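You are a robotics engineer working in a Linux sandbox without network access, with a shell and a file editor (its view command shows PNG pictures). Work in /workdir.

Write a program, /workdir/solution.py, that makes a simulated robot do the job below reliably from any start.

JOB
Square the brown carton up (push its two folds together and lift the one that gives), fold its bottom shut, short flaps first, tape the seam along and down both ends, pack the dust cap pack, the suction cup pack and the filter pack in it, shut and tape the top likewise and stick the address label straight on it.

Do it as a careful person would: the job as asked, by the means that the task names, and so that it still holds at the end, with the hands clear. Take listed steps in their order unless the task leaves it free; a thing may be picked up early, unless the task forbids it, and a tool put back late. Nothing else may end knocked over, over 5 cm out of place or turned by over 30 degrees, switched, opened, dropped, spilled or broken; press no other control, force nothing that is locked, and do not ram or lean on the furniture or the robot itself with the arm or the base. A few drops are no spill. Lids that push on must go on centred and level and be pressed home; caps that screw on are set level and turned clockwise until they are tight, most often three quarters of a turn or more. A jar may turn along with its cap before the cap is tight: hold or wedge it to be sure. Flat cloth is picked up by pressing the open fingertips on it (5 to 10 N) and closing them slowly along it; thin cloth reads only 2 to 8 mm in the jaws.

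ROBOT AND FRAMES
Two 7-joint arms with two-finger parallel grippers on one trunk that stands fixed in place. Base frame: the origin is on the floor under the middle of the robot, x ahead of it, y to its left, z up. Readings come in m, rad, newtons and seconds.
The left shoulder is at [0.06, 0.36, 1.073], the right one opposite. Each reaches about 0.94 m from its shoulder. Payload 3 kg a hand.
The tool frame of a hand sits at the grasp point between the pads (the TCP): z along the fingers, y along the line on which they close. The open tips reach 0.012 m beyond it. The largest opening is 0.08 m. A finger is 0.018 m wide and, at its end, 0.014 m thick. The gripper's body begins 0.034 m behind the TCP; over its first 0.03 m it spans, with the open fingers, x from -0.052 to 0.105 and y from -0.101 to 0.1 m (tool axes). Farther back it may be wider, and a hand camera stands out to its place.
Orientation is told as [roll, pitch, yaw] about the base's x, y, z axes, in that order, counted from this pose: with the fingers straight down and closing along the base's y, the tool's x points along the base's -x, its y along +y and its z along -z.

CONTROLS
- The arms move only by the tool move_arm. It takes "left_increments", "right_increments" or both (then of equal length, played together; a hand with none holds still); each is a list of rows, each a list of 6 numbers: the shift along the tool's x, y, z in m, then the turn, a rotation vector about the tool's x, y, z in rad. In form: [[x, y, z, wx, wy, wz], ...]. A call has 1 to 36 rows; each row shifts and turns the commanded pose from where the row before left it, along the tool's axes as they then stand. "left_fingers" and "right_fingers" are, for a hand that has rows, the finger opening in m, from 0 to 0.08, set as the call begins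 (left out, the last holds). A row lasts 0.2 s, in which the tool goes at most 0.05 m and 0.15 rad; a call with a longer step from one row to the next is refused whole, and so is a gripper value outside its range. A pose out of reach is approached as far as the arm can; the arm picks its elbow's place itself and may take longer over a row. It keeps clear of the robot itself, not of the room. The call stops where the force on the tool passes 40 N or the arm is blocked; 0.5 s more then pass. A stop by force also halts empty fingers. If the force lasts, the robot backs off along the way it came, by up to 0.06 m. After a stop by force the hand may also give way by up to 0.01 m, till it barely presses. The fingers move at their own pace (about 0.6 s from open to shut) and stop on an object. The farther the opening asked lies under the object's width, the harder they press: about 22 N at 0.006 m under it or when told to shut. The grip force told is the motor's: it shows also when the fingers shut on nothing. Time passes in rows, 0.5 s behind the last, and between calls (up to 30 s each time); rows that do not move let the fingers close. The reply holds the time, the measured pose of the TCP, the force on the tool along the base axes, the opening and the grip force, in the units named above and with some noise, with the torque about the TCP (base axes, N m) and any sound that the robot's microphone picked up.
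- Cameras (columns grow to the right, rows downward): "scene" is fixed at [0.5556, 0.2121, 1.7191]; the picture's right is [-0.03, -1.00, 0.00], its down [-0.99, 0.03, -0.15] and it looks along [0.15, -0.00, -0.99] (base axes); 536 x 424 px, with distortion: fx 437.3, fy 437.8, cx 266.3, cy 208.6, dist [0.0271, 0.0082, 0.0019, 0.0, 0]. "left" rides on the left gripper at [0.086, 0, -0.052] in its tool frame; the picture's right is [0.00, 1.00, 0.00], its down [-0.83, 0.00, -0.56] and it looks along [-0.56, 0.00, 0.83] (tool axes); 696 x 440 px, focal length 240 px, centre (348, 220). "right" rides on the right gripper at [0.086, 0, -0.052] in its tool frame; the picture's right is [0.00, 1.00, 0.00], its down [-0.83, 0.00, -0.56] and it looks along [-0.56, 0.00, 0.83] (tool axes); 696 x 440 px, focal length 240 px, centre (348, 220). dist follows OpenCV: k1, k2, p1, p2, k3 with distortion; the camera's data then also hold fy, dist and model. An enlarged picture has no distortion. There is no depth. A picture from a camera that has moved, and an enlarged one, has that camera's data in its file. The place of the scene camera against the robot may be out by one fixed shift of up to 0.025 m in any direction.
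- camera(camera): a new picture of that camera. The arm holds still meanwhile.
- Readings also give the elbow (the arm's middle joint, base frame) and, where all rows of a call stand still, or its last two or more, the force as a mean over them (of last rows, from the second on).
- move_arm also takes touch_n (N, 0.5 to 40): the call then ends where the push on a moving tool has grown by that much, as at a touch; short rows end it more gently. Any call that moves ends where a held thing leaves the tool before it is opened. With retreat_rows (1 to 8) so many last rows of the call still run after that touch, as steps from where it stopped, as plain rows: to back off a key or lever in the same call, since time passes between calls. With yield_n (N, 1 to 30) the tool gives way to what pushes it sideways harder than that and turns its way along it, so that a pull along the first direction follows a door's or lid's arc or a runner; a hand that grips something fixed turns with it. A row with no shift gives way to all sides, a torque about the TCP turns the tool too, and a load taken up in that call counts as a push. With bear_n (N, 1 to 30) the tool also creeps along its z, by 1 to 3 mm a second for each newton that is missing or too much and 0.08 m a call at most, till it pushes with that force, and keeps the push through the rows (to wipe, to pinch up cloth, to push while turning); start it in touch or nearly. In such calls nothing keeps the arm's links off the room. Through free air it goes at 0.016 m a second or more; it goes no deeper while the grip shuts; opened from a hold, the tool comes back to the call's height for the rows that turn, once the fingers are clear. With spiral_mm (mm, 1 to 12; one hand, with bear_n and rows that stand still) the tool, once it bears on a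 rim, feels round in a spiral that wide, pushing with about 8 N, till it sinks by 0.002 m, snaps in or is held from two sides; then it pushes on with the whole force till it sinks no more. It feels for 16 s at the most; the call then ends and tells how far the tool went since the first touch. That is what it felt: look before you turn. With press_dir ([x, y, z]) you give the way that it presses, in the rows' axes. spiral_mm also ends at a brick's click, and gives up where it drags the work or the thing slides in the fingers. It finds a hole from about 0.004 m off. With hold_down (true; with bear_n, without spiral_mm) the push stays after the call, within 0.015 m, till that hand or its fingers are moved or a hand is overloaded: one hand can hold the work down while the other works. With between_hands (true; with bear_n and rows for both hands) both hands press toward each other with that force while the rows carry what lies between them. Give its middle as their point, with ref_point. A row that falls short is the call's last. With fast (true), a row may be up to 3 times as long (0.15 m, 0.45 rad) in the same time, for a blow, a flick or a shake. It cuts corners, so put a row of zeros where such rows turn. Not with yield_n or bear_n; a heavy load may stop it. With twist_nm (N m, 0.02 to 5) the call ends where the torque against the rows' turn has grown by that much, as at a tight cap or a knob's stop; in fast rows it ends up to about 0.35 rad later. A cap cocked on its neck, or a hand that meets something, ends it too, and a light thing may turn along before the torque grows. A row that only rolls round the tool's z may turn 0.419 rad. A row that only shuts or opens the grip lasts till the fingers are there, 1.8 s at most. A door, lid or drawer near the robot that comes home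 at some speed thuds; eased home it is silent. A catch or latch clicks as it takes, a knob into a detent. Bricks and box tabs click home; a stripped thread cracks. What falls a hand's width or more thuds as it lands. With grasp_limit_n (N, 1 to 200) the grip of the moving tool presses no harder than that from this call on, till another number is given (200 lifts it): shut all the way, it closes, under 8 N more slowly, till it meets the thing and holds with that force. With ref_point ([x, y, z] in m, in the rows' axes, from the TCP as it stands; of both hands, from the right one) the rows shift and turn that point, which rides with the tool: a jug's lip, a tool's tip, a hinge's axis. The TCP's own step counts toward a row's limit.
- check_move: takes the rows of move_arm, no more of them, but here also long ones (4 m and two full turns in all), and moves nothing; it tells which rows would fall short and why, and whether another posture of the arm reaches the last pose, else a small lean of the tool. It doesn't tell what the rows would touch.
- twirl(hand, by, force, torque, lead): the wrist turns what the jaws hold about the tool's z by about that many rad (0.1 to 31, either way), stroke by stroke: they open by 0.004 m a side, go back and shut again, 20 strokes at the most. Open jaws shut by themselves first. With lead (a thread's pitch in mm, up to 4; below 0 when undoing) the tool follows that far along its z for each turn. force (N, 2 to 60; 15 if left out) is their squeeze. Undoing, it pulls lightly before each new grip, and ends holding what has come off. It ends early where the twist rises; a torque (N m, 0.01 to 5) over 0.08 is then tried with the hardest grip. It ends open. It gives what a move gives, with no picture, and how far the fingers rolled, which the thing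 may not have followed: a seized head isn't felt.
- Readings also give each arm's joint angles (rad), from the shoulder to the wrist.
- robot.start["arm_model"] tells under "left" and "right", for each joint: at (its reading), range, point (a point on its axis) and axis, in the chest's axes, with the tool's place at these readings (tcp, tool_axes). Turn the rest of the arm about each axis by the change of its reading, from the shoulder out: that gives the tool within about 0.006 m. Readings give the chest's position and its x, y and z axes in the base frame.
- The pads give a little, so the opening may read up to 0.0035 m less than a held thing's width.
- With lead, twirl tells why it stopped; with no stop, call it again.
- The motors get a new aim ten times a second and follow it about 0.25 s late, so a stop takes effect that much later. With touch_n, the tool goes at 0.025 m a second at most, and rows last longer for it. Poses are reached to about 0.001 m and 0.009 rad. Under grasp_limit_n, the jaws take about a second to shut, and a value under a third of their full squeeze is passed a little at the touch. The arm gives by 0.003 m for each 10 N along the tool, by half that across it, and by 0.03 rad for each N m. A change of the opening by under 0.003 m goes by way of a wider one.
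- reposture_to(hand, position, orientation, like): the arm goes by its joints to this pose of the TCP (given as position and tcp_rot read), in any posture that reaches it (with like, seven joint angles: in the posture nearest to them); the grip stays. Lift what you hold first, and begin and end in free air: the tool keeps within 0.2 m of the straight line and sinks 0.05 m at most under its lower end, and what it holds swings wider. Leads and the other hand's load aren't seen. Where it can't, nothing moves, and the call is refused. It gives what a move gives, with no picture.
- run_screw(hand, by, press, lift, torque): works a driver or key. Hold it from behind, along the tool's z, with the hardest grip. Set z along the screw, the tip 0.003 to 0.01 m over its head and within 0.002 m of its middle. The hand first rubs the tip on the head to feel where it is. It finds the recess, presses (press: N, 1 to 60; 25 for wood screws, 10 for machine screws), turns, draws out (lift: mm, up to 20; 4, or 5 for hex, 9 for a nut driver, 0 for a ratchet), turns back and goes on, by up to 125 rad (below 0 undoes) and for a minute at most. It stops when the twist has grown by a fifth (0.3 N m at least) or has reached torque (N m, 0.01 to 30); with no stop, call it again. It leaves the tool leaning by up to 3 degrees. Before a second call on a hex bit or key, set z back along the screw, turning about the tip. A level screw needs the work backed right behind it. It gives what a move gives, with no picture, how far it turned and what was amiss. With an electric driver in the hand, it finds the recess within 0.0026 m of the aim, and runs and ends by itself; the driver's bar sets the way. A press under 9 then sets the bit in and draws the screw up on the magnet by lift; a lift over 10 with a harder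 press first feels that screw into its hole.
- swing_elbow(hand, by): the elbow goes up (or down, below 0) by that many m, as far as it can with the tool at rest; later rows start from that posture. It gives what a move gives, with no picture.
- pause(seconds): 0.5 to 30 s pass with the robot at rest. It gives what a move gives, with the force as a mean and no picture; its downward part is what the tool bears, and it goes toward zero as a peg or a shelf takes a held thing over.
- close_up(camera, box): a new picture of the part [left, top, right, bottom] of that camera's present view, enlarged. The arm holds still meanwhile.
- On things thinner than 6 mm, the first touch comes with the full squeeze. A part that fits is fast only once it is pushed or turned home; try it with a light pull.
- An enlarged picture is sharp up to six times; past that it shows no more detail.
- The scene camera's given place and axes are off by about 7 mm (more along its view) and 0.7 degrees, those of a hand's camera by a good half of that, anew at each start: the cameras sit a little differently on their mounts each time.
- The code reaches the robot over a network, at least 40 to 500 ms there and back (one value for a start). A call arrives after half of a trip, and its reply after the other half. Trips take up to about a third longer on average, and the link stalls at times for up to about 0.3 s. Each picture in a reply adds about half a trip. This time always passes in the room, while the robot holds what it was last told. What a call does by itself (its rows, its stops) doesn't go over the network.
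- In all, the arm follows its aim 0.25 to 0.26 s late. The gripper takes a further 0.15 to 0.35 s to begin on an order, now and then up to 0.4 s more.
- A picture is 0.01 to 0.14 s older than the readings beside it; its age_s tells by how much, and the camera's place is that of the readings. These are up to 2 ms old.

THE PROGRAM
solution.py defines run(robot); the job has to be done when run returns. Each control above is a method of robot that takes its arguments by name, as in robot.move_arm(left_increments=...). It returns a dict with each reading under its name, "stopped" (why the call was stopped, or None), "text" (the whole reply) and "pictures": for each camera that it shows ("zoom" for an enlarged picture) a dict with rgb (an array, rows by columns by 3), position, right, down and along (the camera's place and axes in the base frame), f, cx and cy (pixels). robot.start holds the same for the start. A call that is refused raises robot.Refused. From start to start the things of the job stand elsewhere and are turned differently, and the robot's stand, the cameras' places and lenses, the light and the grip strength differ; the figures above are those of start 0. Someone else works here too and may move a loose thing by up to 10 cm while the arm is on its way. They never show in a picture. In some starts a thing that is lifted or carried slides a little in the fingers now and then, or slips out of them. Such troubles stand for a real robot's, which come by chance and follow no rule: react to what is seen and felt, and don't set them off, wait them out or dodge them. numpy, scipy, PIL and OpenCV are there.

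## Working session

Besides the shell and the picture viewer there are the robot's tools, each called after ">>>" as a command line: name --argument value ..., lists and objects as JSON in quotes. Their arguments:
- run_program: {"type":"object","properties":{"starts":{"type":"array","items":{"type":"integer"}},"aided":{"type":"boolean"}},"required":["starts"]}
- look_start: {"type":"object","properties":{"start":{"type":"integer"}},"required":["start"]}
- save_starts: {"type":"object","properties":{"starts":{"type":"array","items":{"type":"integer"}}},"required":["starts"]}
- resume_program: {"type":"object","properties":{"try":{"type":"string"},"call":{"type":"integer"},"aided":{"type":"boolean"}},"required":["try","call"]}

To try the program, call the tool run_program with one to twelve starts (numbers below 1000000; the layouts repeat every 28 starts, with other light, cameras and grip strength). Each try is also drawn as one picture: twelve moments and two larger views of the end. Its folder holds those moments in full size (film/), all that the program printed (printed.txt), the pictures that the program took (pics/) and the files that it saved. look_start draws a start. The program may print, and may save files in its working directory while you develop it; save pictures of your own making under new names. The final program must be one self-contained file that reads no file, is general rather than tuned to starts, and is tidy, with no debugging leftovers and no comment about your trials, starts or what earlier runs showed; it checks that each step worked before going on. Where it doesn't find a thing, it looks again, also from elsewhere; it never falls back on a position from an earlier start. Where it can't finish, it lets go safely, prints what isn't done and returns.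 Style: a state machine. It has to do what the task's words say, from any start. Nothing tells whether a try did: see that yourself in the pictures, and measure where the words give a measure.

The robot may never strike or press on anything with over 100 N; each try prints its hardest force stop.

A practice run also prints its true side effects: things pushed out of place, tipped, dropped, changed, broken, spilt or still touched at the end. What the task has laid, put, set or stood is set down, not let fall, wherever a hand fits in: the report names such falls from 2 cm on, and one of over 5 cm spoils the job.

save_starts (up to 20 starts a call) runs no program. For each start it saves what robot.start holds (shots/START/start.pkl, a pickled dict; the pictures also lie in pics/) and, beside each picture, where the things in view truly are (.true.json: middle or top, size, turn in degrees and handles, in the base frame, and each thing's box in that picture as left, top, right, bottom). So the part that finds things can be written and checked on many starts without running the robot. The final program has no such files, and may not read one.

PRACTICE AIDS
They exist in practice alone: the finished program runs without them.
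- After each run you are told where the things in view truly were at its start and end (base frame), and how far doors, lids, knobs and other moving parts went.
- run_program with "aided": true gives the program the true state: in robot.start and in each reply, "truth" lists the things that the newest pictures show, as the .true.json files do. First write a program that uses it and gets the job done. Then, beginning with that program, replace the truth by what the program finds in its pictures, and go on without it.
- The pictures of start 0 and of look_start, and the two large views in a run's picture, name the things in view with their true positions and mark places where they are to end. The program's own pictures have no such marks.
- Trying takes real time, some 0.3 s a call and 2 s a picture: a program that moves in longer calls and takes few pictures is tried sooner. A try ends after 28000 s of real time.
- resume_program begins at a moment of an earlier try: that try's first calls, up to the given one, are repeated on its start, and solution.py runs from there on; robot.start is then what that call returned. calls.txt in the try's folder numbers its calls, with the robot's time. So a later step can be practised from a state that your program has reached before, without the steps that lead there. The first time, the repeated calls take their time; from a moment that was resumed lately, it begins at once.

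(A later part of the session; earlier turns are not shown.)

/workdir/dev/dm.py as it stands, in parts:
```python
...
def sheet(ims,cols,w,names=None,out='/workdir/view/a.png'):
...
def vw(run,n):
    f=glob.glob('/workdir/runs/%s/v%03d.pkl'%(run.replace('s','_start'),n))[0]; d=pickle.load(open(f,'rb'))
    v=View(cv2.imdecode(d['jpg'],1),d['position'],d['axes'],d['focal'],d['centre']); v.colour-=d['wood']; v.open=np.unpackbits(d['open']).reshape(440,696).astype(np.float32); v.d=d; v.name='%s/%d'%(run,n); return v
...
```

```bash
cd /workdir; cat src/b4_sight.py; cat dev/gun2.py; cat dev/drop.py; cat dev/dv.py; cat dev/devmode.sh dev/build.sh
```

```text
# ---------------------------------------------------------------- looking

# Places (x, y, z, yaw) from which the hands see the whole table.
OVERVIEWS = ({'left': (0.6, 0.47, 1.08, 0), 'right': (0.6, 0.03, 1.08, 0)},
             {'left': (0.72, 0.33, 1.08, -80), 'right': (0.66, -0.16, 1.08, 60)},
             {'left': (0.62, 0.68, 1.1, -20), 'right': (0.66, 0.05, 1.1, 165)})
NEAR = (0.11, 0.11, 30)
FINGER = ((-0.002, 0.014), (0.017, 0.014), (-0.002, -0.008), (0.04, -0.034), (0.01, -0.034))


def side_axes(hand, across, toward, slant):
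    """A hand at its side of the carton, pointing along `toward` and inward, its camera outside."""
    outward = SIDE[hand] * across
    return axes(toward * sin(slant) - outward * cos(slant), outward)


def apart(one, other):
    return np.linalg.norm((one.middle - other.middle)[:2])


class Sight(Arms):

    def __init__(self, robot):
        super().__init__(robot)
        self.mount = {hand: np.zeros(4) for hand in HANDS}
        self.wood = {hand: np.zeros(3, np.float32) for hand in HANDS}
        self.table = None

    def view(self, hand, hide_fingers=True):
        """A new picture from that hand, with colours told against the table's and the hands left out."""
        picture = self.call('camera', camera=hand)['pictures'][hand]
        p, R = self.pose(hand)
        view = View(picture['rgb'], vec(*picture['position']) + R @ self.mount[hand][:3],
                    np.column_stack([picture[key] for key in ('right', 'down', 'along')]) @ rot(Z, self.mount[hand][3]),
                    picture['f'], vec(picture['cx'], picture['cy']))
        view.colour -= self.wood[hand]
        for side in (-1, 1) if hide_fingers else ():
            view.hide(p + np.array([(x, side * (self.gap(hand) / 2 + y), z) for x in (-0.013, 0.013) for y, z in FINGER]) @ R.T)
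        other = HANDS[hand == 'left']
        for part in np.split(hand_points(self.pose(other), self.gap(other)), [len(BODY)]):
            view.hide(part)
        return view

    def overview(self, places, hands=HANDS):
        self.travel({hand: (vec(*places[hand][:3]), down(places[hand][3])) for hand in hands}, fingers=0.08)
        return [self.view(hand) for hand in hands]

    def calibrate(self, hand):
        """Measures how that hand's camera sits on it."""
        self.mount[hand] = np.zeros(4)
        for places in OVERVIEWS:
            self.travel({hand: (vec(*places[hand][:3]), down(places[hand][3]))}, fingers=0.08)
            error = mount_error(self.view(hand, False), self.pose(hand))
            if error is not None:
                self.mount[hand] = error
                return
        raise Trouble(f'the {hand} camera does not show its fingers')

    def search(self, what, fit, least, hands=HANDS, seen=()):
        """Tries the views at hand, then looks over the table from one side after another, until the fit is good."""
        fits = []
        for places in (None,) * bool(seen) + OVERVIEWS:
            fits.append(fit(self.overview(places, hands) if places else seen))
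            if fits[-1][1] > least:
                break
        found, contrast = max(fits, key=lambda result: result[1])
        require(contrast > 0.7 * least, f'the {what} is not to be seen')
        return found

    def track(self, what, guess, look, fit, least, hands=HANDS):
        """Looks at a thing from near; follows it if it has been moved, and searches for it if it is gone.

        A faint fit will do where it confirms what was seen before."""
        for _ in range(4):
            found, contrast = fit(look(guess), guess, NEAR)
            confirmed = apart(found, guess) < 0.012 and abs(found.yaw - guess.yaw) < 5
            if contrast < least * (0.6 if confirmed else 1):
                found = self.search(what, lambda views: fit(views, guess, (0.17, 0.22, 50)), 0.7 * least, hands)
            elif apart(found, guess) < 0.04 and abs(found.yaw - guess.yaw) < 15:
                return found
            guess = found
        raise Trouble(f'the {what} is not to be seen clearly')

    def find_table(self, views):
        def fit(views):
            return locate(views, TABLE_EDGES, (0.55, -0.18, 0), (0.15, 0.15, 0), (0.01, 0.01, 1), 0.003)

        near, right, _ = self.search('table', fit, 0.12, seen=views)
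        self.table = Table(near, right, right + TABLE_LENGTH)
        points = grid((near + 0.18, right + 0.5, TABLE), (0.15, 0.45, 0), (0.01, 0.01, 1))
        for hand, view in zip(HANDS, views):
            pixels = view.pixels(points)
            wood = np.median(sample(view.colour, pixels)[sample(view.open, pixels) > 0.99], axis=0) * np.float32([0, 1, 1])
            self.wood[hand] += wood
            view.colour -= wood

    def find_flat(self, guess):
        def look(flat):
            self.travel({'left': (level(flat.middle - 0.1 * X, 1.02), down())}, fingers=0.08)
            return [self.view('left')]

        return self.track('flat carton', guess, look, flat_in, 0.2)

    def look_at(self, carton, hands=HANDS):
        self.travel({hand: (level(carton.hull.at(0, SIDE[hand] * 0.12), TABLE + carton.size[2] + 0.16),
                            side_axes(hand, carton.across, -Z, 90)) for hand in hands}, fingers=0.08)
        return [self.view(hand) for hand in hands]

    def find_carton(self, guess, hands=HANDS, stances=()):
        """The carton, in the stance of the guess or in whichever of these fits best."""
        def fit(views, near, spans):
            fits = [carton_in(views, near.as_in(stance), spans) for stance in stances or [guess.stance]]
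            return max(fits, key=lambda found: found[1])

        return self.track('carton', guess, lambda carton: self.look_at(carton, hands), fit, 0.17, hands)

    def missing_tape(self, carton):
        """The name of a face on which the tape does not show all along, if there is one."""
        top = carton.at(up=LONG_CREASE + CARD / 2)
        views = self.look_at(carton)
        if not all(tape_shows(views, top + along * carton.along, carton.across) for along in np.linspace(-0.1, 0.1, 9)):
            return 'seam'
        self.withdraw('right')
        for name, way in (('near end', -1), ('far end', 1)):
            self.travel({'left': (level(carton.at(way * 0.13), top[2] + 0.06), down(carton.yaw - 90 - way * 90))})
            views = [self.view('left')]
            if not all(tape_shows(views, top + way * (LONG + CARD) / 2 * carton.along - depth * Z, carton.across) for depth in (0.015, 0.035)):
                return name
        return None
from drop import *
class G2(Drop):
    def take(s):
        s.gun=s.find_gun(s.gun); s.gun_home=s.gun_home or s.gun
        if apart(s.gun,drawn_near(s.gun))>.006: s.gun=s.slide_gun(s.gun,drawn_near(s.gun))
        s.grip_gun(gun_grasp(s.gun)); s.gun_in_hand=True; s.raise_gun(s.gun,s.carton); return s.gun_hold()
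    def gp(s,along,up,lean,across=0.): C=s.carton; return GUN_HOLD.placed(C.at(along,across,.0505+up),ROLLER,rot(C.across,lean)@axes(-C.across,Z))
    def st(s): t=s.truth.get('red tape gun',{}); return '(%.2f %.2f) y%d t%d'%(*t['centre'][:2],t['yaw'],t['tilt'])
    def search_gun(s):
        g=super().search_gun(); s.first=s.first or s.st(); return g
    def begin(s):
        s.play(until='align_carton'); s.until=None; s.out=sys.stdout; sys.stdout=open('log.txt','a',1); s.res=[]
        s.carton=Carton(s.spot,32,UPENDED_SHUT); s.withdraw('right')
    def test(s,cycles):
        s.begin(); res=s.res; rng=np.random.default_rng(int(s.spot[0]*1e6))
        try:
            h=s.take(); s.go('left',s.gp(0,.05,-10,.18),s.gp(-.15,.04,-25),s.gp(-.145,-TAIL,-42),turn=.1)
            res.append('%.0f %s'%(h.angle,np.round(s.reply['left_joint angles'],1)))
            s.go('left',s.gp(-.15,.06,-25),s.gp(.15,.06,30),s.gp(.27,.08,0,.22),slack=.03); s.return_gun(); s.gun=s.find_gun(s.gun); res.append(s.st())
            for c in cycles:
                s.drop=(c,round(rng.uniform(0.0,.12) if c[0]=='p' else rng.uniform(.5,1),2)); d=s.drop; n0=s.n
                try: s.take(); s.go('left',s.gp(.27,.08,0,.22),slack=.03); s.return_gun()
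                except Trouble as e:
                    if s.drop: res.append('EARLY #%d %s'%(s.n,str(e)[:40]))
                    s.drop=None; s.truth['red tape gun']['tilt']=-1
                    s.first=None; ok=s.recover(['left']); res.append('%s%s #%d %s %s'%(d[0][0],d[1],s.n,'%s>%s'%(s.first,'' if ok else 'BAD'),s.st()))
                    if s.truth['red tape gun']['tilt'] not in range(0,10) or not ok: break
        except Exception as e: traceback.print_exc(file=sys.stdout); res.append('END '+str(e)[:50])
        sys.stdout=s.out; print(*res,sep='; ')
from dv import *
class Drop(Dev):
    drop=None
    def call(s,name,**kw):
        if s.drop and name=='move_arm' and 'left_increments' in kw and s.drop[0] in s.where() and len(kw['left_increments'])>14:
            n=len(kw['left_increments']); k=max(1,int(n*s.drop[1])); print('DROP',s.drop,k,n); s.drop=None
            super().call(name,left_increments=kw['left_increments'][:k])
            print('DROP at',s.pose('left')[0],'z',s.pose('left')[1][:,2])
            super().call(name,left_increments=[[0]*6]*5,left_fingers=0.05)
            r=super().call(name,left_increments=[[0]*6]*5,left_fingers=0.0); r['stopped']='dropped'; return r
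        return super().call(name,**kw)
    def test(s,cycles):
        s.play(until='return_gun'); s.until=None; out=sys.stdout; sys.stdout=open('log.txt','a',1); res=[]
        rng=np.random.default_rng(int(s.spot[0]*1e6))
        try:
            s.return_gun(); s.check_tape(); s.shut_again(); s.fold_right(); s.fold_left()
            for c in cycles:
                if c=='flip':
                    s.gun=s.find_gun(s.gun); s.gun_home=s.gun_home or s.gun; n0=s.n
                    s.gun=s.swing_gun(s.gun,Gun(s.spot+vec(.1,.39,0),25,True)); t=s.truth['red tape gun']; res.append('F #%d %s %s %s'%(n0,t['centre'][:2],t['yaw'],t['tilt']))
                    s.gun_fell=True; ok=s.recover(['left']); t=s.truth['red tape gun']; res.append('B #%d %s %s %s %s'%(s.n,ok,t['centre'][:2],t['yaw'],t['tilt'])); continue
                s.drop=(c,round(rng.uniform(0.05,.9),2)); d=s.drop; n0=s.n
                try: s.fetch_gun(); s.return_gun()
                except Trouble as e:
                    if s.drop: res.append('EARLY #%d %s'%(s.n,str(e)[:40]))
                    if s.drop and 'seen' in str(e): break
                    ok=s.recover(['left']); t=s.truth.get('red tape gun',{}); res.append('%s%s #%d-%d %s %s %s %s'%(d[0][0],d[1],n0,s.n,ok,t.get('centre')[:2],t.get('yaw'),t.get('tilt')))
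            s.withdraw('right'); s.tidy_gun(); s.tidy_gun(); res.append(str(err(s.true_gun(),s.gun_home).round()))
        except Exception as e: traceback.print_exc(file=sys.stdout); res.append('END '+str(e)[:50])
        sys.stdout=out; print(*res,sep='; ')
import sys, glob, pickle, time, os, inspect, traceback
sys.path.insert(0,'/workdir/dev')
for _f in sorted(glob.glob('/workdir/src/[a-y]*.py')): exec(compile(open(_f).read(),_f,'exec'))
np.set_printoptions(precision=3, suppress=True, linewidth=200)
def true_carton(b):
    T=b.truth; g=lambda *ks: next((np.array(T[k]['centre']) for k in ks if k in T),None)
    f,k,l,r=g('brown carton'),g('brown carton back wall'),g('brown carton left wall'),g('brown carton right wall')
    if abs(l[2]-r[2])<.1: return (l+r)/2,wrap(bearing(l-r),0,180)
    return (f+k+l+r)/4,wrap(bearing(f-k)-90,0,180)
def err(b,t,period=360): return np.r_[(b.middle-t.middle)[:2]*1000,wrap(b.yaw-t.yaw,0,period)]
class Stop(Exception): pass
class Stub:
    def true_flat(s):
        t=s.truth['brown carton inside']; e=heading(t['yaw']); return Block(vec(*t['top'])+0.042*np.cross(Z,e)+0.075*e,t['yaw'],FLAT)
    def true_label(s):
        t=s.truth['address label']; return Block(t['centre'],t['yaw']+90,LABEL)
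    def true_pack(s,name):
        t=s.truth.get(name,dict(centre=(0,0),yaw=0)); return Block(t['centre'],t['yaw'],PACKS[name])
    def true_gun(s):
        t=s.truth.get('red tape gun',dict(centre=(0,0),yaw=0)); return Gun(t['centre'],t['yaw'],ON_PLATE)
SKIP=('_play','call','move','go','shift','shift_both','<lambda>','wrapped','<genexpr>','<listcomp>','run','play','<module>','view','w')
class Dev(Job,Stub):
    "logs every call and every fit; truth is used for the log only"
    until=None; cap=750
    def __init__(s, robot):
        super().__init__(robot); s.truth={}; s.n=0; s.note(robot.start); s.ang=''; s.t0=time.time(); s.ref=None
        G=globals()
        for fn in ('flat_in','gun_in','label_in','carton_in','pack_in','handle_in','mount_error','hold_in','tape_shows'):
            G.setdefault('_'+fn,G[fn]); G[fn]=s.logged(fn,G['_'+fn])
        for st in [k for k,v in Job.__dict__.items() if inspect.isfunction(v) and v.__code__.co_argcount==1 and k not in('run','__init__','label_place')]: setattr(s,st,s.state(st))
    def state(s,st):
        f=getattr(s,st)
        def w():
            if st==s.until: raise Stop()
            print('== #%d %s t=%d real=%d'%(s.n,st,s.reply['time_s'],time.time()-s.t0))
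            try: return f()
            except Trouble as e:
                print('TROUBLE #%d'%s.n,st,e); s.troubles.append('#%d %s: %s'%(s.n,st,str(e)[:50])); raise
        return w
    def logged(s,fn,f):
        def w(*a,**k):
            t0=time.process_time(); r=f(*a,**k); dt=time.process_time()-t0
            try:
                if fn=='mount_error': print('FIT',fn,r)
                elif fn=='tape_shows': s.tapes=getattr(s,'tapes','')+'.#'[bool(r)]
                elif fn in('handle_in','hold_in'):
                    h=r if fn=='handle_in' else r[0]; print('FIT #%d'%s.n,fn,h and (h.slide*1000).round(1),h and round(h.angle,1),'' if fn=='handle_in' else round(r[1],2),end=' ')
                    hand='left' if fn=='handle_in' else 'right'; g=s.truth['red tape gun' if hand=='left' else 'address label']; p,R=s.pose(hand); c=R.T@(g['centre']-p)
                    if hand=='left': d=R.T@(g['handles'][0]-p)-c; sig=-math.degrees(math.atan2(d[2],d[0])); print('true',((c-rot(Y,sig)@vec(-.037,.019,.004))*1000).round(1),round(sig,1))
                    else: print('true',c,g['yaw'])
                else:
                    b=r[0]; print('FIT #%d'%s.n,fn,a[1] if fn=='pack_in' else '',len(a[0]),b.middle[:2],round(b.yaw,1),np.round(r[1:],2),'cpu %.1f'%dt,end=' ')
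                    if fn!='pack_in': print('guess',err(b,a[1]).round(0),end=' ')
                    if fn=='gun_in': print('roll',b.lie.roll,'tilt',s.truth.get('red tape gun',{}).get('tilt'),end=' ')
                    if fn=='carton_in': print(b.stance.top,b.size[2],'skew',round(b.skew,1),end=' ')
                    t={'flat_in':s.true_flat,'gun_in':s.true_gun,'label_in':s.true_label,'pack_in':lambda:s.true_pack(a[1]),'carton_in':lambda:Carton(*true_carton(s),b.stance)}[fn]()
                    print('err',err(b,t,180).round(1))
            except Exception: print()
            return r
        return w
    def note(s,r):
        for t in r.get('truth',[]) or []: s.truth[t['name']]=t
    def where(s): return '>'.join([f.function for f in inspect.stack(0) if f.function not in SKIP and '/src/' in f.filename][:3][::-1])
    def call(s,name,**kw):
        if s.n>s.cap: raise Stop()
        s.n+=1
        try: r=super().call(name,**kw)
        except Trouble as e: print('#%d'%s.n,s.where(),'REFUSED',str(e)[:200]); raise
        s.note(r); o=['#%d'%s.n,s.where()]
        if name!='move_arm': o.append(name)
        o+=[f'{k[:5]}={kw[k]:.3g}' for k in ('bear_n','touch_n') if k in kw]
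        for h in HANDS:
            if h+'_increments' in kw or abs(s.force(h)).max()>2.5:
                p,F,C=s.pose(h)[0],vec(*s.reply.get(h+'_mean force',s.force(h))),s.carton
                if h=='left' and s.gun_in_hand: p=s.point(h,GUN_HOLD.point(ROLLER)); F=F+4.3*Z
                if C: p,F=(p-C.middle)@C.axes,F@C.axes
                o.append(h[0].upper()+'(%d %d %d) F(%.1f %.1f %.1f) g%.1f'%(*(p*1000).round(),*F,s.gap(h)*1000))
                if h=='left' and s.gun_in_hand: o.append('T%.2f'%np.dot(s.reply['left_wrist_torque'],C.across))
        if r['stopped'] and 'as was asked' not in r['stopped']: o.append('STOP '+r['stopped'][:70])
        for l in r['text'].split('\n'):
            if 'leant' in l: o.append(l[:60])
            if 'out of reach' in l and name=='move_arm': o.append('REACH '+l[l.find('('):][:260])
            if 'heard' in l: o.append(l[:60])
        q=[(h[0],*np.round(s.reply[h+'_joint angles'],2).tolist(),round(s.reply[h+'_elbow'][2],2)) for h in HANDS]
        with open('joints.txt','a') as f: print('#%d'%s.n,o[1],*q[0],*q[1],file=f)
        a=s.angles()
        if a!=s.ang: o.append('{'+a+'}'); s.ang=a
        print(*o); return r
    def angles(s): return ' '.join('%s=%s'%(''.join(w[0] for w in n.split()[2:]),round(t['now'])) for n,t in sorted(s.truth.items()) if 'now' in t and ('flap' in n or 'left' in n) and abs(t['now'])>1.5)
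    def view(s,hand,*a):
        v=super().view(hand,*a)
        pickle.dump(dict(hand=hand,where=s.where(),jpg=cv2.imencode('.png',v.rgb)[1],position=v.position,axes=v.axes,focal=v.focal,centre=v.centre,open=np.packbits(v.open>0),wood=s.wood[hand],truth=dict(s.truth),poses={h:s.pose(h) for h in HANDS},gaps={h:s.gap(h) for h in HANDS},carton=s.carton,gun=s.gun,label=s.label,packs=dict(s.packs),flat=s.flat,table=s.table),open('v%03d.pkl'%s.n,'wb'))
        return v
    def play(s,until=None):
        s.until=until; s.troubles=[]; out=sys.stdout; sys.stdout=open('log.txt','a',1); crash=''
        try: s.run()
        except Stop: pass
        except Exception: traceback.print_exc(file=sys.stdout); crash='CRASH'
        print('calls',s.n,'real',round(time.time()-s.t0),getattr(s,'tapes','')); sys.stdout=out; print(crash,'done',len(s.done),'calls',s.n,getattr(s,'tapes',''),*s.troubles[:8],sep='; ')
#!/bin/bash
printf "import sys; sys.path.insert(0,'/workdir/dev')\nfrom dv import *\ndef run(robot): Dev(robot).play()\n" > /workdir/solution.py
#!/bin/bash
cat /workdir/src/[a-y]*.py > /workdir/solution.py; python3 -m py_compile /workdir/solution.py && wc -l /workdir/solution.py
```

```bash
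cd /workdir; cat src/c0_moves.py; cat dev/dm.py; cat /tmp/p.sh
```

```text
# ---------------------------------------------------------------- handling the carton

ASKEW = 25
COVERED = 46  # From this angle on, a long flap presses risen short flaps down instead of jamming on them.

TIP = vec(0, 0, 0.012)
UPPER_EDGE, LOWER_EDGE = vec(-0.009, 0, 0.012), vec(0.009, 0, 0.012)
INNER_EDGE = vec(0, 0.04, 0.0115)
ROLLER = vec(-0.1786, -0.032, 0.004)
GUN_HOLD = Hold(turn=-12)

# Joint angles in which the arms leave each other room while the left one tapes and the right one holds the seam.
POSTURE = {'left': (-0.2, 0.8, 0.7, 1.4, -0.5, 0.9, -0.4), 'right': (0.35, 0.9, 0.3, 1.0, 0.65, 1.0, -1.52)}
WRIST_TURNED_OVER = (-0.2, 0.6, 0.6, 1.7, -2.55, 0.3, 0.6)


def sliding_way(first, last, fixtures, packs):
    """Places on a way from the first to the last, bowed so that it keeps clear of other things."""
    def way(bow):
        return [Block(first.middle + s * (last.middle - first.middle) + sin(180 * s) * bow,
                      first.yaw + s * (last.yaw - first.yaw), first.size) for s in np.linspace(0, 1, 9)]

    def room(way, block):
        return np.clip(min(block.gap_to(place) for place in way[1:-1]), -0.01, 0.01)

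    ways = [way(0 * X)] + [way(size * heading(angle)) for size in (0.015, 0.03) for angle in range(90, 271, 45)]
    return max(ways, key=lambda way: sum(5 * room(way, block) for block in fixtures) + sum(room(way, pack) for pack in packs))


def gun_grasp(gun, up=0.0, hold=GUN_HOLD, along=-0.037):
    return hold.placed(gun.handle(along, up), np.zeros(3), down(wrap(gun.yaw, -25, 180)))


def label_grasp(label, back=0.0, up=0.0):
    R = axes(label.along * cos(30) - Z * sin(30), -label.across)
    return placed(level(label.at(-0.015 - back), TABLE + LABEL[2] + 0.002 + up), vec(0, 0, 0.031), R)


def on_long_flap(hand, carton, angle, reach=0.055, gap=0.0, slant=43):
    """A fingertip on the outside of that hand's long flap, folded in by the angle, this far from its crease."""
    outward = SIDE[hand] * carton.across
    flap, normal = Z * cos(angle) - outward * sin(angle), outward * cos(angle) + Z * sin(angle)
    R = side_axes(hand, rot(Z, -ASKEW if hand == 'right' else 0) @ carton.across, -Z, slant)
    gap += CARD / 2 + (0.009 * abs(normal @ R[:, 0]) if reach < FLAP else 0)
    point = carton.at(0.038, SIDE[hand] * SHORT / 2, LONG_CREASE) + reach * flap + gap * normal
    return placed(point, TIP + vec(0, -0.014 * np.sign(R[:, 1] @ carton.along), 0), R)


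def folding_right_flap(carton, first, last):
    """The right hand's way between these angles of its long flap. Halfway it leans well back, to leave the left hand room."""
    marks = (29, COVERED, 62)
    return [on_long_flap('right', carton, a, np.interp(a, marks, (FLAP, 0.068, 0.06)), 0, np.interp(a, marks, (50, 35, 43)))
            for a in sweep(first, last, 3)]


def spoke(flat, angle):
    """The direction from the flat carton's lower crease to its left fold, once that is lifted by the angle."""
    return Z * sin(angle) - flat.along * cos(angle)


def both(pose_of, values):
    """The ways of both hands through pose_of(hand, value)."""
    return {hand: [pose_of(hand, value) for value in values] for hand in HANDS}


def sweep(first, last, step):
    return np.linspace(first, last, max(1, math.ceil(abs(last - first) / step)) + 1)[1:]


class Handling(Sight):

    def over_table(self, hand, p, R, height):
        """The pose at this height and well in from the table's edge: things are not carried over the floor."""
        return within_reach(hand, vec(max(p[0], self.table.near + 0.14), p[1], height), R)

    def drag(self, way):
        """Slides the flat carton through these places under the left hand's fingertips."""
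        def pose(flat, up):
            creep = np.clip(0.8 * (flat.yaw - way[0].yaw), -20, 20)
            return placed(flat.at(0.025, 0, 0.0045 + up), TIP, down(flat.yaw + 90 + creep))

        self.go('left', pose(way[0], 0.1), pose(way[0], 0.015), fingers=0.08)
        self.shift('left', -0.025 * Z, step=0.002, touch_n=3)
        self.shift('left', 0 * Z, hold=5, bear_n=8, press=-Z)
        up = self.pose('left')[0][2] - pose(way[0], 0)[0][2]
        self.go('left', *[pose(flat, up) for flat in way[1:]], step=0.007, turn=0.03, bear_n=8, press=-Z)
        self.shift('left', 0.03 * Z, step=0.01)

    def lifter(self, flat, point, tilt):
        """The left hand with the inside of its left fingertip at this point of the carton's left fold."""
        return placed(point, INNER_EDGE, rot(flat.across, -tilt) @ down(flat.yaw + 90))

    def push_open(self, flat):
        """Pushes the folds together and lifts the left one, until its long wall stands nearly upright."""
        def stop(out, up):
            return level(flat.at(FLAT[0] / 2 + out), TABLE + up), rot(flat.across, 48) @ down(flat.yaw)

        def lifter(up):
            return self.lifter(flat, level(flat.at(-FLAT[0] / 2 - 0.012), TABLE + up), 10)

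        def lift(first, last):
            start = self.point('left', INNER_EDGE) - LONG * spoke(flat, first)
            push = self.force('left') @ spoke(flat, first)
            require(first < 20 or push > 1, 'the fold slipped off the finger')
            inward = np.clip(0.0006 * (np.interp(last, [16, 28, 80], [20, 9, 7]) - push), -0.004, 0.004)
            self.go('left', *[self.lifter(flat, start + (LONG - inward * (a - first) / (last - first)) * spoke(flat, a),
                                          np.interp(a, [0, 30, 50, 75], [10, 20, 20, 6]))
                              for a in sweep(first, last, min(2, (last - first) / 3))])

        self.move({'left': [lifter(0.1), lifter(0.012)], 'right': [stop(0.025, 0.15), stop(0.025, 0.025)]},
                  fingers={'left': 0.08, 'right': 0.04})
        for hand, up in (('left', 0.001), ('right', 0.003)):
            self.shift(hand, -0.018 * Z, step=0.001, touch_n=2)
            self.shift(hand, up * Z)
        self.shift_both(lambda h: (0.026 if h == 'left' else -0.011) * flat.along, step=0.003)
        angles = (0, 1, 3, 6, 9, 12, 15, 19, 24, 30, 38, 46, 54, 62, 69, 75)
        for first, last in zip(angles, angles[1:]):
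            try:
                lift(first, last)
            except Trouble:
                self.shift('left', 0 * Z, hold=4, bear_n=6, press=-spoke(flat, last))
                lift(min(last - 1, math.degrees(math.asin((self.point('left', INNER_EDGE)[2] - TABLE - 0.006) / LONG))), last)
        self.shift('left', 0 * Z, hold=5, bear_n=8, press=-spoke(flat, 85))
        self.go('right', *[(self.pose('right')[0] + out * flat.along + up * Z, None) for out, up in ((0.025, 0.005), (0.1, 0.12))])

    def bend_walls(self, flat, farthest):
        """Bends the opened carton well past square and keeps it there, so that it springs back to square.

        The left fingertip rides on the upper left edge; the right hand props the upper right one."""
        def arc(first, last, share=1.0):
            start = self.point('left', INNER_EDGE)
            return [start + LONG * (spoke(flat, a) - spoke(flat, first)) * vec(share, share, 1) for a in sweep(first, last, 1.5)]

        def lifter(points):
            return [self.lifter(flat, point, 6) for point in points]

        def prop(point):
            return placed(point + (SHORT + 0.003) * flat.along, vec(-0.009, 0, 0), side_axes('right', -flat.along, -Z, 42))

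        def bear(first, last, newtons):
            self.go('left', *lifter(arc(first, last)), hold=3, bear_n=newtons, press=-spoke(flat, (first + last) / 2))

        def angle():
            return 90 + math.degrees(math.acos(min(1, (self.point('left', INNER_EDGE)[2] - TABLE - 0.002) / LONG)))

        self.go('right', (level(flat.at(0.42), 1.0), side_axes('right', -flat.along, -Z, 60)))
        for first in (82, 92, 102):
            bear(first, first + 10, 6)
        way = arc(angle(), farthest, 0.8)
        self.go('right', prop(way[-1] + 0.04 * flat.along), prop(way[-1]), step=0.02)
        self.go('left', *lifter(way))
        self.call('pause', seconds=30)
        way = arc(angle(), 122)
        self.move({'left': lifter(way), 'right': [prop(point) for point in way]})
        bear(angle(), 110, 4)
        bear(angle(), 91, 4)
        self.shift('left', 0.012 * Z, step=0.001)
        self.shift('left', 0.08 * Z)

    def carry(self, carton, goal, tip, grip=(0.0, 0.0)):
        """Squeezes the long walls between both hands and sets the carton down at the goal.

        On the way it is tipped away from the robot by `tip` degrees. `grip` is where it is held: along, up."""
        lean = -55 if tip else -10

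        def grasp(hand, spread, lean=lean, rise=0.0):
            toward = -Z * cos(lean) - carton.along * sin(lean)
            point = carton.at(grip[0], SIDE[hand] * (SHORT / 2 + CARD / 2 + spread), grip[1] + rise)
            return placed(point, UPPER_EDGE, side_axes(hand, carton.across, toward, 42))

        self.move({h: [grasp(h, 0.06, lean / 2, 0.14), grasp(h, 0.035, rise=0.04), grasp(h, 0.018)] for h in HANDS}, fingers=0.04)
        self.move(both(grasp, [0.003]), step=0.003)
        squeeze = dict(bear_n=7, between_hands=True)
        self.shift_both(lambda h: 0 * Z, hold=10, **squeeze)
        held = {hand: self.pose(hand) for hand in HANDS}
        width = (self.point('left', UPPER_EDGE) - self.point('right', UPPER_EDGE)) @ carton.across
        require(abs(width - SHORT) < 0.02, 'the carton is not between the hands')

        def carried(hand, state):
            middle, yaw, angle = state
            turn = rot(Z, yaw - carton.yaw) @ rot(carton.across, angle)
            return middle + turn @ (held[hand][0] - carton.middle), turn @ held[hand][1]

        high = TABLE + 0.18 if tip else carton.middle[2] + 0.015
        way = [(level(carton.middle, high), carton.yaw, 0)]
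        way += [(level(carton.middle + s * (goal.middle - carton.middle), high),
                 carton.yaw + s * (goal.yaw - carton.yaw), tip * s) for s in sweep(0, 1, 1 / 15)]
        self.move(both(carried, way + [(goal.at(up=0.008), goal.yaw, tip)]), step=0.015, **squeeze)
        for up in (0.003, 0.001, -0.001, -0.003, -0.005, -0.007):
            self.move(both(carried, [(goal.at(up=up), goal.yaw, tip)]), step=0.001, hold=3, **squeeze)
            if self.force('left')[2] + self.force('right')[2] > 2:
                break
        self.shift_both(lambda h: SIDE[h] * 0.012 * goal.across, step=0.003)
        self.shift_both(lambda h: SIDE[h] * 0.03 * goal.across + 0.09 * Z)

    def fold_short_flaps(self, carton):
        """Each hand bends one short flap in well past level, so that it springs back less."""
        def pose(hand, angle, reach=0.04, gap=0.0):
            outward, lean = SIDE[hand] * carton.along, np.interp(angle, [20, 90], [0, 15])
            R = axes(-Z * cos(lean) - outward * sin(lean), SIDE[hand] * carton.across)
            flap, normal = Z * cos(angle) - outward * sin(angle), outward * cos(angle) + Z * sin(angle)
            gap += CARD / 2 + 0.007 * abs(sin(angle - 90 + lean))
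            point = carton.at(SIDE[hand] * LONG / 2, 0, SHORT_CREASE) + reach * flap + gap * normal
            return placed(point, vec(0, -0.047 * np.sign(R[:, 1] @ outward), 0.012), R)

        self.move({h: [(level(self.pose(h)[0], carton.middle[2] + 0.19), None), pose(h, 0, 0.14, 0.014), pose(h, 0, 0.045, 0.014)]
                   for h in HANDS}, fingers=0.08)
        self.move(both(pose, sweep(-5, 124, 5)))
        self.call('pause', seconds=6)
        self.move(both(pose, sweep(124, 55, 8)))
        self.shift_both(lambda h: 0.09 * Z)

    def take_seam_posture(self, carton):
        """Brings the right hand above its long flap, in the posture that leaves the left arm room."""
        above = within_reach('right', *on_long_flap('right', carton, 0, 0.15, 0.025))
        rising = within_reach('right', level(self.pose('right')[0], above[0][2]), self.pose('right')[1])
        self.move({'left': [(carton.at(0.03, 0.2, 0.19), None)], 'right': [(None, None), rising, above]},
                  fingers={'left': 0.08, 'right': 0.002}, slack=0.03)
        self.take_posture('right', above, POSTURE['right'])

    def cover_short_flaps(self, carton):
        """The left hand keeps the short flaps down until the right long flap covers them.

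        That flap is first led by its edge, pressing down, so that the light carton does not slide."""
        def on_edge(angle, gap=0.0):
            return on_long_flap('right', carton, angle, FLAP, gap, 50)

        def holding(up):
            return placed(carton.at(0, 0.052, SHORT_CREASE + CARD / 2 + up), UPPER_EDGE, side_axes('left', carton.across, -Z, 102))

        self.take_seam_posture(carton)
        self.go('right', within_reach('right', *on_long_flap('right', carton, 0, 0.11, 0.025)), on_edge(0, 0.02))
        self.go('left', holding(0.13), holding(0.045), fingers=0.08)
        self.go('left', holding(-0.002), step=0.004)
        self.go('right', on_edge(0, -0.005), step=0.003)
        self.shift('right', 0 * Z, hold=5, bear_n=10, press=-Z)
        angle = 3
        while angle < 29 and (offset := self.pose('right')[0] - on_edge(angle)[0])[2] > -0.006:
            first, angle = angle, angle + 13
            self.go('right', *[(on_edge(a)[0] + offset, None) for a in sweep(first, angle, 2)],
                    bear_n=10, press=-Z * cos(angle) - carton.across * sin(angle))
        self.go('right', *folding_right_flap(carton, angle, COVERED))
        self.go('left', holding(0.125), step=0.015)

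    def shut_right_flap(self, carton, left_angle):
        """The left hand waits behind its own flap, which stands at that angle, while the right one folds on."""
        self.go('left', on_long_flap('left', carton, left_angle, 0.115, 0.035), on_long_flap('left', carton, left_angle, gap=0.015),
                fingers=0.03)
        require(not self.go('right', *folding_right_flap(carton, COVERED, 84), touch_n=20), 'the long flap is jammed')
        self.go('right', *folding_right_flap(carton, 84, 90))
        self.shift('right', 0 * Z, hold=6, bear_n=12, press=-Z, hold_down=True)

    def shut_left_flap(self, carton, left_angle):
        """The right hand ends on the seam and keeps both flaps shut."""
        self.go('left', *[on_long_flap('left', carton, a) for a in sweep(left_angle - 5, 92, 4)], hold=2)
        self.shift('left', 0 * Z, hold=6, bear_n=15, press=-Z, hold_down=True)
        to_seam = (carton.middle - self.point('right', LOWER_EDGE)) @ carton.across
        self.shift('right', to_seam * carton.across, step=0.003, hold=2, bear_n=5, press=-Z, fingers=0.05)
        self.shift('right', 0 * Z, hold=8, bear_n=13, press=-Z, hold_down=True)
        self.shift('left', 0.02 * Z, step=0.004)
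        self.shift('left', 0.1 * Z + 0.12 * carton.across)

    def open_left_flap(self, carton):
        """Bends the left long flap outward to make room for a hand; the right hand steadies the carton."""
        def hook(angle, reach=0.055, gap=0.0):
            flap, normal = Z * cos(angle) + carton.across * sin(angle), Z * sin(angle) - carton.across * cos(angle)
            point = carton.at(-0.02, SHORT / 2, LONG_CREASE) + reach * flap + (CARD / 2 + gap) * normal
            return placed(point, LOWER_EDGE, side_axes('left', carton.across, -Z, 70))

        def pinch(up):
            return carton.at(-0.03, -SHORT / 2, LONG_CREASE + FLAP + up), down(carton.yaw)

        self.move({'left': [hook(0, 0.13, 0.018), hook(0, 0.055, 0.018)], 'right': [pinch(0.05), pinch(-0.012)]}, fingers=0.03)
        self.grip('right', 0.0)
        self.shift('right', 0 * Z, hold=5, bear_n=6, press=-Z, hold_down=True)
        self.go('left', *[hook(a) for a in sweep(-10, 85, 5)])
        self.call('pause', seconds=5)
        self.go('left', *[hook(a) for a in sweep(85, 35, 10)], hook(35, 0.1, 0.04))
        self.grip('right', 0.03, 3)
        self.shift_both(lambda h: 0.08 * Z + (h == 'left') * 0.12 * carton.across)

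    def lower_into(self, carton, along, roll, height):
        """Sets the held pack down in the carton, with the hand rolled toward the far end and its camera over the open flap."""
        R = rot(carton.across, -roll) @ rot(carton.along, 10) @ axes(-Z, carton.across)
        end = level(carton.at(along, 0.001 + 0.004 * roll / 35), height)
        lead = 0.01 * roll / 35 * carton.along
        way = [(level(end + lead, 0.97), R), (level(end + lead, 0.85), R), (level(end, 0.835), R)]
        self.go('left', self.over_table('left', *self.pose('left'), 1.0), (level(end, 1.02), R))
        self.go('left', way[0])
        self.go('left', *way[1:], step=0.008)
        self.go('left', (end, R), step=0.002, touch_n=3)
        self.grip('left', self.gap('left') + 0.01, 4)
        self.go('left', *way[::-1], step=0.015)
from dv import *
import json, warnings; warnings.simplefilter('ignore')
def mkview(d): return View(d['rgb'],d['position'],d['axes'],d['focal'],d['centre'])
def picview(p): return View(p['rgb'],vec(*p['position']),np.column_stack([p[k] for k in('right','down','along')]),p['f'],vec(p['cx'],p['cy']))
def load(f):
    d=pickle.load(open(f,'rb')); d['views']={k:mkview(v) for k,v in d['views'].items()}; d['f']=f; d['what']=d.get('name'); d['run']=f.split('/')[-2]; d['k']=int(d['run'].split('start')[1]); d['name']=d['run'].replace('_start','s')+'/'+f.split('/')[-1][1:4]; return d
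def dumps(tag,pat='0[7-9]*'): return [load(f) for f in sorted(glob.glob('/workdir/runs/%s/d???_%s.pkl'%(pat,tag)))]
def sheet(ims,cols,w,names=None,out='/workdir/view/a.png'):
    L=[]
    for i,im in enumerate(ims):
        im=np.ascontiguousarray(np.clip(im,0,255).astype(np.uint8)); 
        if im.ndim==2: im=np.dstack([im]*3)
        im=cv2.resize(im,(w,int(im.shape[0]*w/im.shape[1])),interpolation=cv2.INTER_AREA)
        if names: cv2.putText(im,names[i],(4,14),0,0.45,(255,255,0),1)
        L.append(im)
    rows=[]
    for i in range(0,len(L),cols):
        r=L[i:i+cols]; h=max(x.shape[0] for x in r)
        rows.append(np.hstack([np.pad(x,((0,h-x.shape[0]),(0,0),(0,0))) for x in r]+[np.zeros((h,w,3),np.uint8)]*(cols-len(r))))
    cv2.imwrite(out,np.vstack(rows)[:,:,::-1])
def draw(v,E,im=None,col=(0,255,0),gamma=1):
    im=(255*(v.rgb/255.)**gamma).astype(np.uint8) if im is None else im
    for e in E:
        s=v.position-e[0]
        if max(e[3]@s,e[4]@s)>0: cv2.line(im,*[tuple(np.clip(v.pixels(q)*16,-1e5,1e5).round().astype(int).tolist()) for q in e[:2]],col,1,cv2.LINE_AA,4)
    return im
def shots(ks=range(36)):
    for k in ks:
        st=pickle.load(open('/workdir/shots/%d/start.pkl'%k,'rb')); T={}
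        for c in ('scene','left','right'):
            j=json.load(open('/workdir/shots/%d/pics/000_%s.true.json'%(k,c)))
            for t in (j if isinstance(j,list) else j.get('things',j.get('truth'))): T[t['name']]=t
        poses={h:(vec(*st[h+'_position']),Rotation.from_euler('xyz',st[h+'_tcp_rot']).as_matrix()@FINGERS_DOWN) for h in HANDS}
        yield dict(name='sh%d'%k,truth=T,poses=poses,views={h:picview(st['pictures'][h]) for h in HANDS},start=st,k=k)
CAL=pickle.load(open('/workdir/dev/cal.pkl','rb'))
def cal(d,key,h=None):
    h=h or key; v=d['views'][key]
    if d['run']>'080': return v
    e=CAL[d['k'],h]; R=v.axes@CAMERA_AXES.T
    return View(v.rgb,v.position+R@(e[:3]-BIAS),v.axes@rot(Z,e[3]),v.focal,v.centre)
BIAS=vec(0,0,0)
class Tr(Stub):
    def __init__(s,d): s.truth=d['truth']; s.packs={}
def ortho(v,b,z,ha,hb,res=.0005):
    A,B=np.meshgrid(np.arange(-ha,ha,res),np.arange(hb,-hb,-res))
    return sample(v.rgb.astype(np.float32),v.pixels(level(b.middle,z)+A[...,None]*b.along+B[...,None]*b.across))
def ticks(im,ha,hb,res=.0005,step=.02):
    im=np.ascontiguousarray(np.clip(im,0,255).astype(np.uint8))
    for a in np.arange(-.2,.21,step):
        x,y=int(round((a+ha)/res)),int(round((hb-a)/res))
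        cv2.putText(im,'%d'%round(a*1000),(x-8,10),0,.3,(0,0,255),1); cv2.putText(im,'%d'%round(a*1000),(0,y+3),0,.3,(0,0,255),1)
        for b in np.arange(-.2,.21,step): cv2.circle(im,(x,int(round((hb-b)/res))),1,(0,255,0),-1)
    return im
def prep(d,key,h=None,wood=vec(0,.26,.4)):
    h=h or key; v=cal(d,key,h); v.colour=v.colour-wood.astype(np.float32); p,R=d['poses'][h]; g=d['gaps'][h]
    for s in (-1,1): v.hide(p+np.array([(x,s*(g/2+y),z) for x in (-.013,.013) for y,z in ((-.002,.014),(.017,.014),(-.002,-.008),(.04,-.034),(.01,-.034))])@R.T)
    o=[x for x in HANDS if x!=h][0]; P=hand_points(d['poses'][o],d['gaps'][o])
    for part in (P[:len(BODY)],P[len(BODY):]):
        part=part[(part-v.position)@v.axes[:,2]>.03]
        if len(part)>2: v.hide(part)
    return v
def stance(d):
    g=d['guess'].stance
    if isinstance(g,Stance): return g
    n=int(d['name'][-3:]); L=[s for s in (TUBE,UPENDED,UPENDED_SHUT,ON_END,UPRIGHT,UPRIGHT_SHUT) if s[:3]==g]
    return UPRIGHT_WIDE if L[0] is UPRIGHT and n>250 else L[0]

def vw(run,n):
    f=glob.glob('/workdir/runs/%s/v%03d.pkl'%(run.replace('s','_start'),n))[0]; d=pickle.load(open(f,'rb'))
    v=View(cv2.imdecode(d['jpg'],1),d['position'],d['axes'],d['focal'],d['centre']); v.colour-=d['wood']; v.open=np.unpackbits(d['open']).reshape(440,696).astype(np.float32); v.d=d; v.name='%s/%d'%(run,n); return v
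def vws(pat,where):
    out=[]
    for f in sorted(glob.glob('/workdir/runs/%s/log.txt'%pat)):
        for l in open(f):
            w=l.split()
            if len(w)>2 and w[2]=='camera' and re.search(where,w[1]): out.append(vw(f.split('/')[-2].replace('_start','s'),int(w[0][1:])))
    return out
#!/bin/bash
# run start from to width
awk -v a=$3 -v b=$4 '{n=substr($1,2)+0} /^#/ && n>=a && n<=b || /^(FIT|==|TROUBLE)/ && m>=a && m<=b; /^#/{m=n}' /workdir/runs/$1_start$2/log.txt | sed -e 's/>_play//; s/^\(#[0-9]* \)[a-z_<>]*>\([a-z_]*>[a-z_]*\)/\1\2/' | cut -c1-${5:-190}
```

```bash
cd /workdir; grep -l "return_gun\|fetch_gun" runs/09[5-7]*/log.txt | wc -l; grep -H -B1 "^TROUBLE" runs/09[5-7]*/log.txt | sed 's/runs\///; s/_start/s/; s/\/log.txt//' | cut -c1-210
```

```text
16
095s100-#313 pack>lower_into L(-116 -206 146) F(0.1 -0.6 -0.5) g48.5 REACH (row 1: joint 1 at its end (1 is at the shoulder); short by 0.034 m and 0.0 rad)
095s100:TROUBLE #313 pack a pose was out of reach
--
095s105-#43 improve>move_pack>lift L(703 -59 847) F(-0.2 0.3 -0.2) g0.2
095s105:TROUBLE #43 clear_packs the dust cap pack is not in the hand
--
095s105-#491 take_label_off>take_label>grip R(63 -299 37) F(-1.5 0.5 -0.9) g0.7 STOP stopped in row 1 (right hand): the force on the tool passed its limit 
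095s105:TROUBLE #491 take_label_off stopped in row 1 (right hand): the force on the tool passed its limit at 40 N (the readings are from after the stop); the commanded pose is now the measured one
--
097s100-#138 fold_left>shut_left_flap L(60 37 80) F(0.1 5.0 4.9) g30.2 R(48 -42 22) F(-0.5 -3.7 -0.5) g1.6 STOP stopped in row 26 (left hand): the force on the tool passed its limit  {bbf=5 btf=5 fbf=9 ftf=3 lb
097s100:TROUBLE #138 fold_left stopped in row 26 (left hand): the force on the tool passed its limit at 42 N (the readings are from after the stop); the commanded pose is now the measured one
--
097s100-#203 fetch_gun>raise_gun L(278 227 102) F(-0.7 -1.2 5.3) g0.2 T-0.03 R(49 -8 64) F(-2.3 -0.9 14.0) g49.3 STOP stopped in row 26 (left hand): the held thing left the tool; the comma {bbf=90 fbf=90 ftf=9 
097s100:TROUBLE #203 fetch_gun stopped in row 26 (left hand): the held thing left the tool; the commanded pose is now the measured one
--
097s112-#62 improve>move_pack>lift L(819 224 842) F(-0.6 -0.5 0.8) g0.1 STOP stopped in row 5 (left hand): the held thing left the tool; the comman
097s112:TROUBLE #62 clear_packs stopped in row 5 (left hand): the held thing left the tool; the commanded pose is now the measured one
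--
097s112-#235 return_gun>put_gun_down L(366 284 -12) F(1.8 -0.2 2.3) g0.1 T-0.02 STOP stopped in row 8 (left hand): the held thing left the tool; the comman heard: thud
097s112:TROUBLE #235 return_gun stopped in row 8 (left hand): the held thing left the tool; the commanded pose is now the measured one
--
097s112-#349 pack>lift L(-244 -273 55) F(0.7 0.6 1.0) g0.0 STOP stopped in row 5 (left hand): the held thing left the tool; the comman
097s112:TROUBLE #349 pack stopped in row 5 (left hand): the held thing left the tool; the commanded pose is now the measured one
--
097s112-#499 return_gun>put_gun_down touch=6 L(418 128 6) F(-0.1 -0.7 5.7) g0.0 T-0.00 STOP stopped in row 3 (left hand): the held thing left the tool; the comman
097s112:TROUBLE #499 return_gun stopped in row 3 (left hand): the held thing left the tool; the commanded pose is now the measured one
--
097s117-#364 improve>move_pack>lift R(-83 -282 48) F(-0.1 -0.2 0.3) g0.0 STOP stopped in row 5 (right hand): the held thing left the tool; the comma
097s117:TROUBLE #364 pack stopped in row 5 (right hand): the held thing left the tool; the commanded pose is now the measured one
--
097s117-#398 pack>lift L(-168 -175 49) F(0.5 0.9 0.8) g0.0 STOP stopped in row 5 (left hand): the held thing left the tool; the comman
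097s117:TROUBLE #398 pack stopped in row 5 (left hand): the held thing left the tool; the commanded pose is now the measured one
--
097s118-#352 pack>lift L(-181 -217 48) F(0.3 -0.2 -0.8) g0.0
097s118:TROUBLE #352 pack the filter pack is not in the hand
--
097s118-#373 pack>lower_into L(-68 -173 216) F(0.8 1.7 1.8) g0.0 STOP stopped in row 10 (left hand): the held thing left the tool; the comma heard: thud
097s118:TROUBLE #373 pack stopped in row 10 (left hand): the held thing left the tool; the commanded pose is now the measured one
--
097s118-#480 return_gun>put_gun_down L(437 360 71) F(-0.7 -0.8 4.8) g0.0 T-0.01 STOP stopped in row 23 (left hand): the held thing left the tool; the comma
097s118:TROUBLE #480 return_gun stopped in row 23 (left hand): the held thing left the tool; the commanded pose is now the measured one
--
097s118-#541 slide_gun_to>slide_gun>grip_gun touch=8 L(403 377 4) F(-0.3 0.9 0.4) g60.1 REACH (row 1: the arm is stretched; short by 0.005 m and 0.0 rad)
097s118:TROUBLE #541 right_fallen_gun a pose was out of reach
--
097s118-#566 slide_gun_to>slide_gun>grip_gun touch=8 L(404 377 5) F(0.1 1.1 -0.4) g59.9 REACH (row 1: the arm is stretched; short by 0.005 m and 0.0 rad)
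097s118:TROUBLE #566 right_fallen_gun a pose was out of reach
--
097s118-#591 slide_gun_to>slide_gun>grip_gun touch=8 L(403 378 3) F(0.1 -0.1 -0.3) g59.9 REACH (row 1: the arm is stretched; short by 0.005 m and 0.0 rad)
097s118:TROUBLE #591 right_fallen_gun a pose was out of reach
--
097s120-#31 improve>move_pack>lift L(778 83 844) F(0.0 -0.3 -0.1) g0.3 STOP stopped in row 5 (left hand): the held thing left the tool; the comman
097s120:TROUBLE #31 align_carton stopped in row 5 (left hand): the held thing left the tool; the commanded pose is now the measured one
--
097s120-#465 tape>lay_tape>leave L(271 224 136) F(-0.3 -0.1 4.6) g0.0 T-0.01 R(47 -70 63) F(0.7 1.6 14.2) g49.7 STOP stopped in row 15 (left hand): the held thing left the tool; the comma
097s120:TROUBLE #465 tape stopped in row 15 (left hand): the held thing left the tool; the commanded pose is now the measured one
--
097s120-#485 slide_gun>grip_gun>grip L(-17 261 -24) F(-0.1 -0.0 -0.1) g0.2
097s120:TROUBLE #485 right_fallen_gun the fingers have missed the handle
--
097s120-#503 slide_gun>grip_gun>grip L(-18 259 -24) F(0.1 0.1 -0.1) g0.0
097s120:TROUBLE #503 right_fallen_gun the fingers have missed the handle
--
097s121-#41 improve>move_pack>lift touch=8 L(610 -99 792) F(0.0 -0.1 1.0) g70.1
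097s121:TROUBLE #41 clear_packs something is in the way of the fingers
--
097s124-#151 fetch_gun>raise_gun L(362 185 46) F(0.3 2.1 4.9) g0.0 T0.04 R(37 -7 64) F(-2.7 -1.0 13.4) g50.4 STOP stopped in row 7 (left hand): the held thing left the tool; the comman {bbf=90 btf=-2 fbf=90 ftf
097s124:TROUBLE #151 fetch_gun stopped in row 7 (left hand): the held thing left the tool; the commanded pose is now the measured one
--
097s124-#364 pack>lift L(300 531 48) F(0.6 1.3 -0.3) g0.0 STOP stopped in row 5 (left hand): the held thing left the tool; the comman
097s124:TROUBLE #364 pack stopped in row 5 (left hand): the held thing left the tool; the commanded pose is now the measured one
--
097s124-#476 return_gun>put_gun_down L(437 360 75) F(-0.2 -0.5 4.7) g0.1 T-0.01 STOP stopped in row 24 (left hand): the held thing left the tool; the comma
097s124:TROUBLE #476 return_gun stopped in row 24 (left hand): the held thing left the tool; the commanded pose is now the measured one
--
097s124-FIT #526 gun_in  1 [0.615 0.625] 220.7 [0.33] cpu 1.1 guess [1. 1. 0.] roll -90 tilt 90 err [-4.8  5.4 12.7]
097s124:TROUBLE #526 right_fallen_gun the tape gun is not to be seen clearly
--
097s124-FIT #536 gun_in  1 [0.757 0.608] 1.0 [0.27] cpu 5.6 guess [35. 33.  1.] roll 0 tilt 90 err [137.  -11.6 -27. ]
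097s124:TROUBLE #536 right_fallen_gun the tape gun is not to be seen
--
097s124-FIT #587 gun_in  1 [0.696 0.607] 182.8 [0.22] cpu 0.4 guess [1. 0. 0.] roll 180 tilt 90 err [ 75.9 -13.4 -25.2]
097s124:TROUBLE #587 tidy_gun the tape gun is not to be seen clearly
--
097s127-#317 pack>lift L(289 545 52) F(0.0 -0.9 0.3) g0.0
097s127:TROUBLE #317 pack the suction cup pack is not in the hand
```

```bash
cd /tmp; cat > /tmp/v1.py <<'E'
import sys; sys.path.insert(0,'/workdir/dev')
from dm import *
L=[vw('097s120',481),vw('097s124',509),vw('097s124',514),vw('097s118',530)]
for v in L: t=v.d['truth']['red tape gun']; print(v.name,v.d['where'],t)
sheet([v.rgb for v in L],2,696,[v.name for v in L])
E
python3 /tmp/v1.py
```

```text
097s120/481 find_gun>track>look {'name': 'red tape gun', 'centre': [0.646, 0.393, 0.781], 'size': [0.307, 0.125, 0.058], 'yaw': 11.0, 'tilt': 90, 'foot_top_z': [0.643, 0.919], 'handles': [[0.561, 0.376, 0.743]]}
097s124/509 find_gun>track>look {'name': 'red tape gun', 'centre': [0.62, 0.62, 0.827], 'size': [0.307, 0.125, 0.058], 'yaw': -152.0, 'tilt': 90, 'foot_top_z': [0.671, 0.983], 'handles': [[0.664, 0.643, 0.908]]}
097s124/514 find_gun>track>look {'name': 'red tape gun', 'centre': [0.62, 0.62, 0.827], 'size': [0.307, 0.125, 0.058], 'yaw': -152.0, 'tilt': 90, 'foot_top_z': [0.671, 0.983], 'handles': [[0.664, 0.643, 0.908]]}
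097s118/530 find_gun>track>look {'name': 'red tape gun', 'centre': [0.715, 0.677, 0.789], 'size': [0.307, 0.125, 0.058], 'yaw': -143.0, 'tilt': 90, 'foot_top_z': [0.676, 0.903], 'handles': [[0.79, 0.733, 0.772]]}
```

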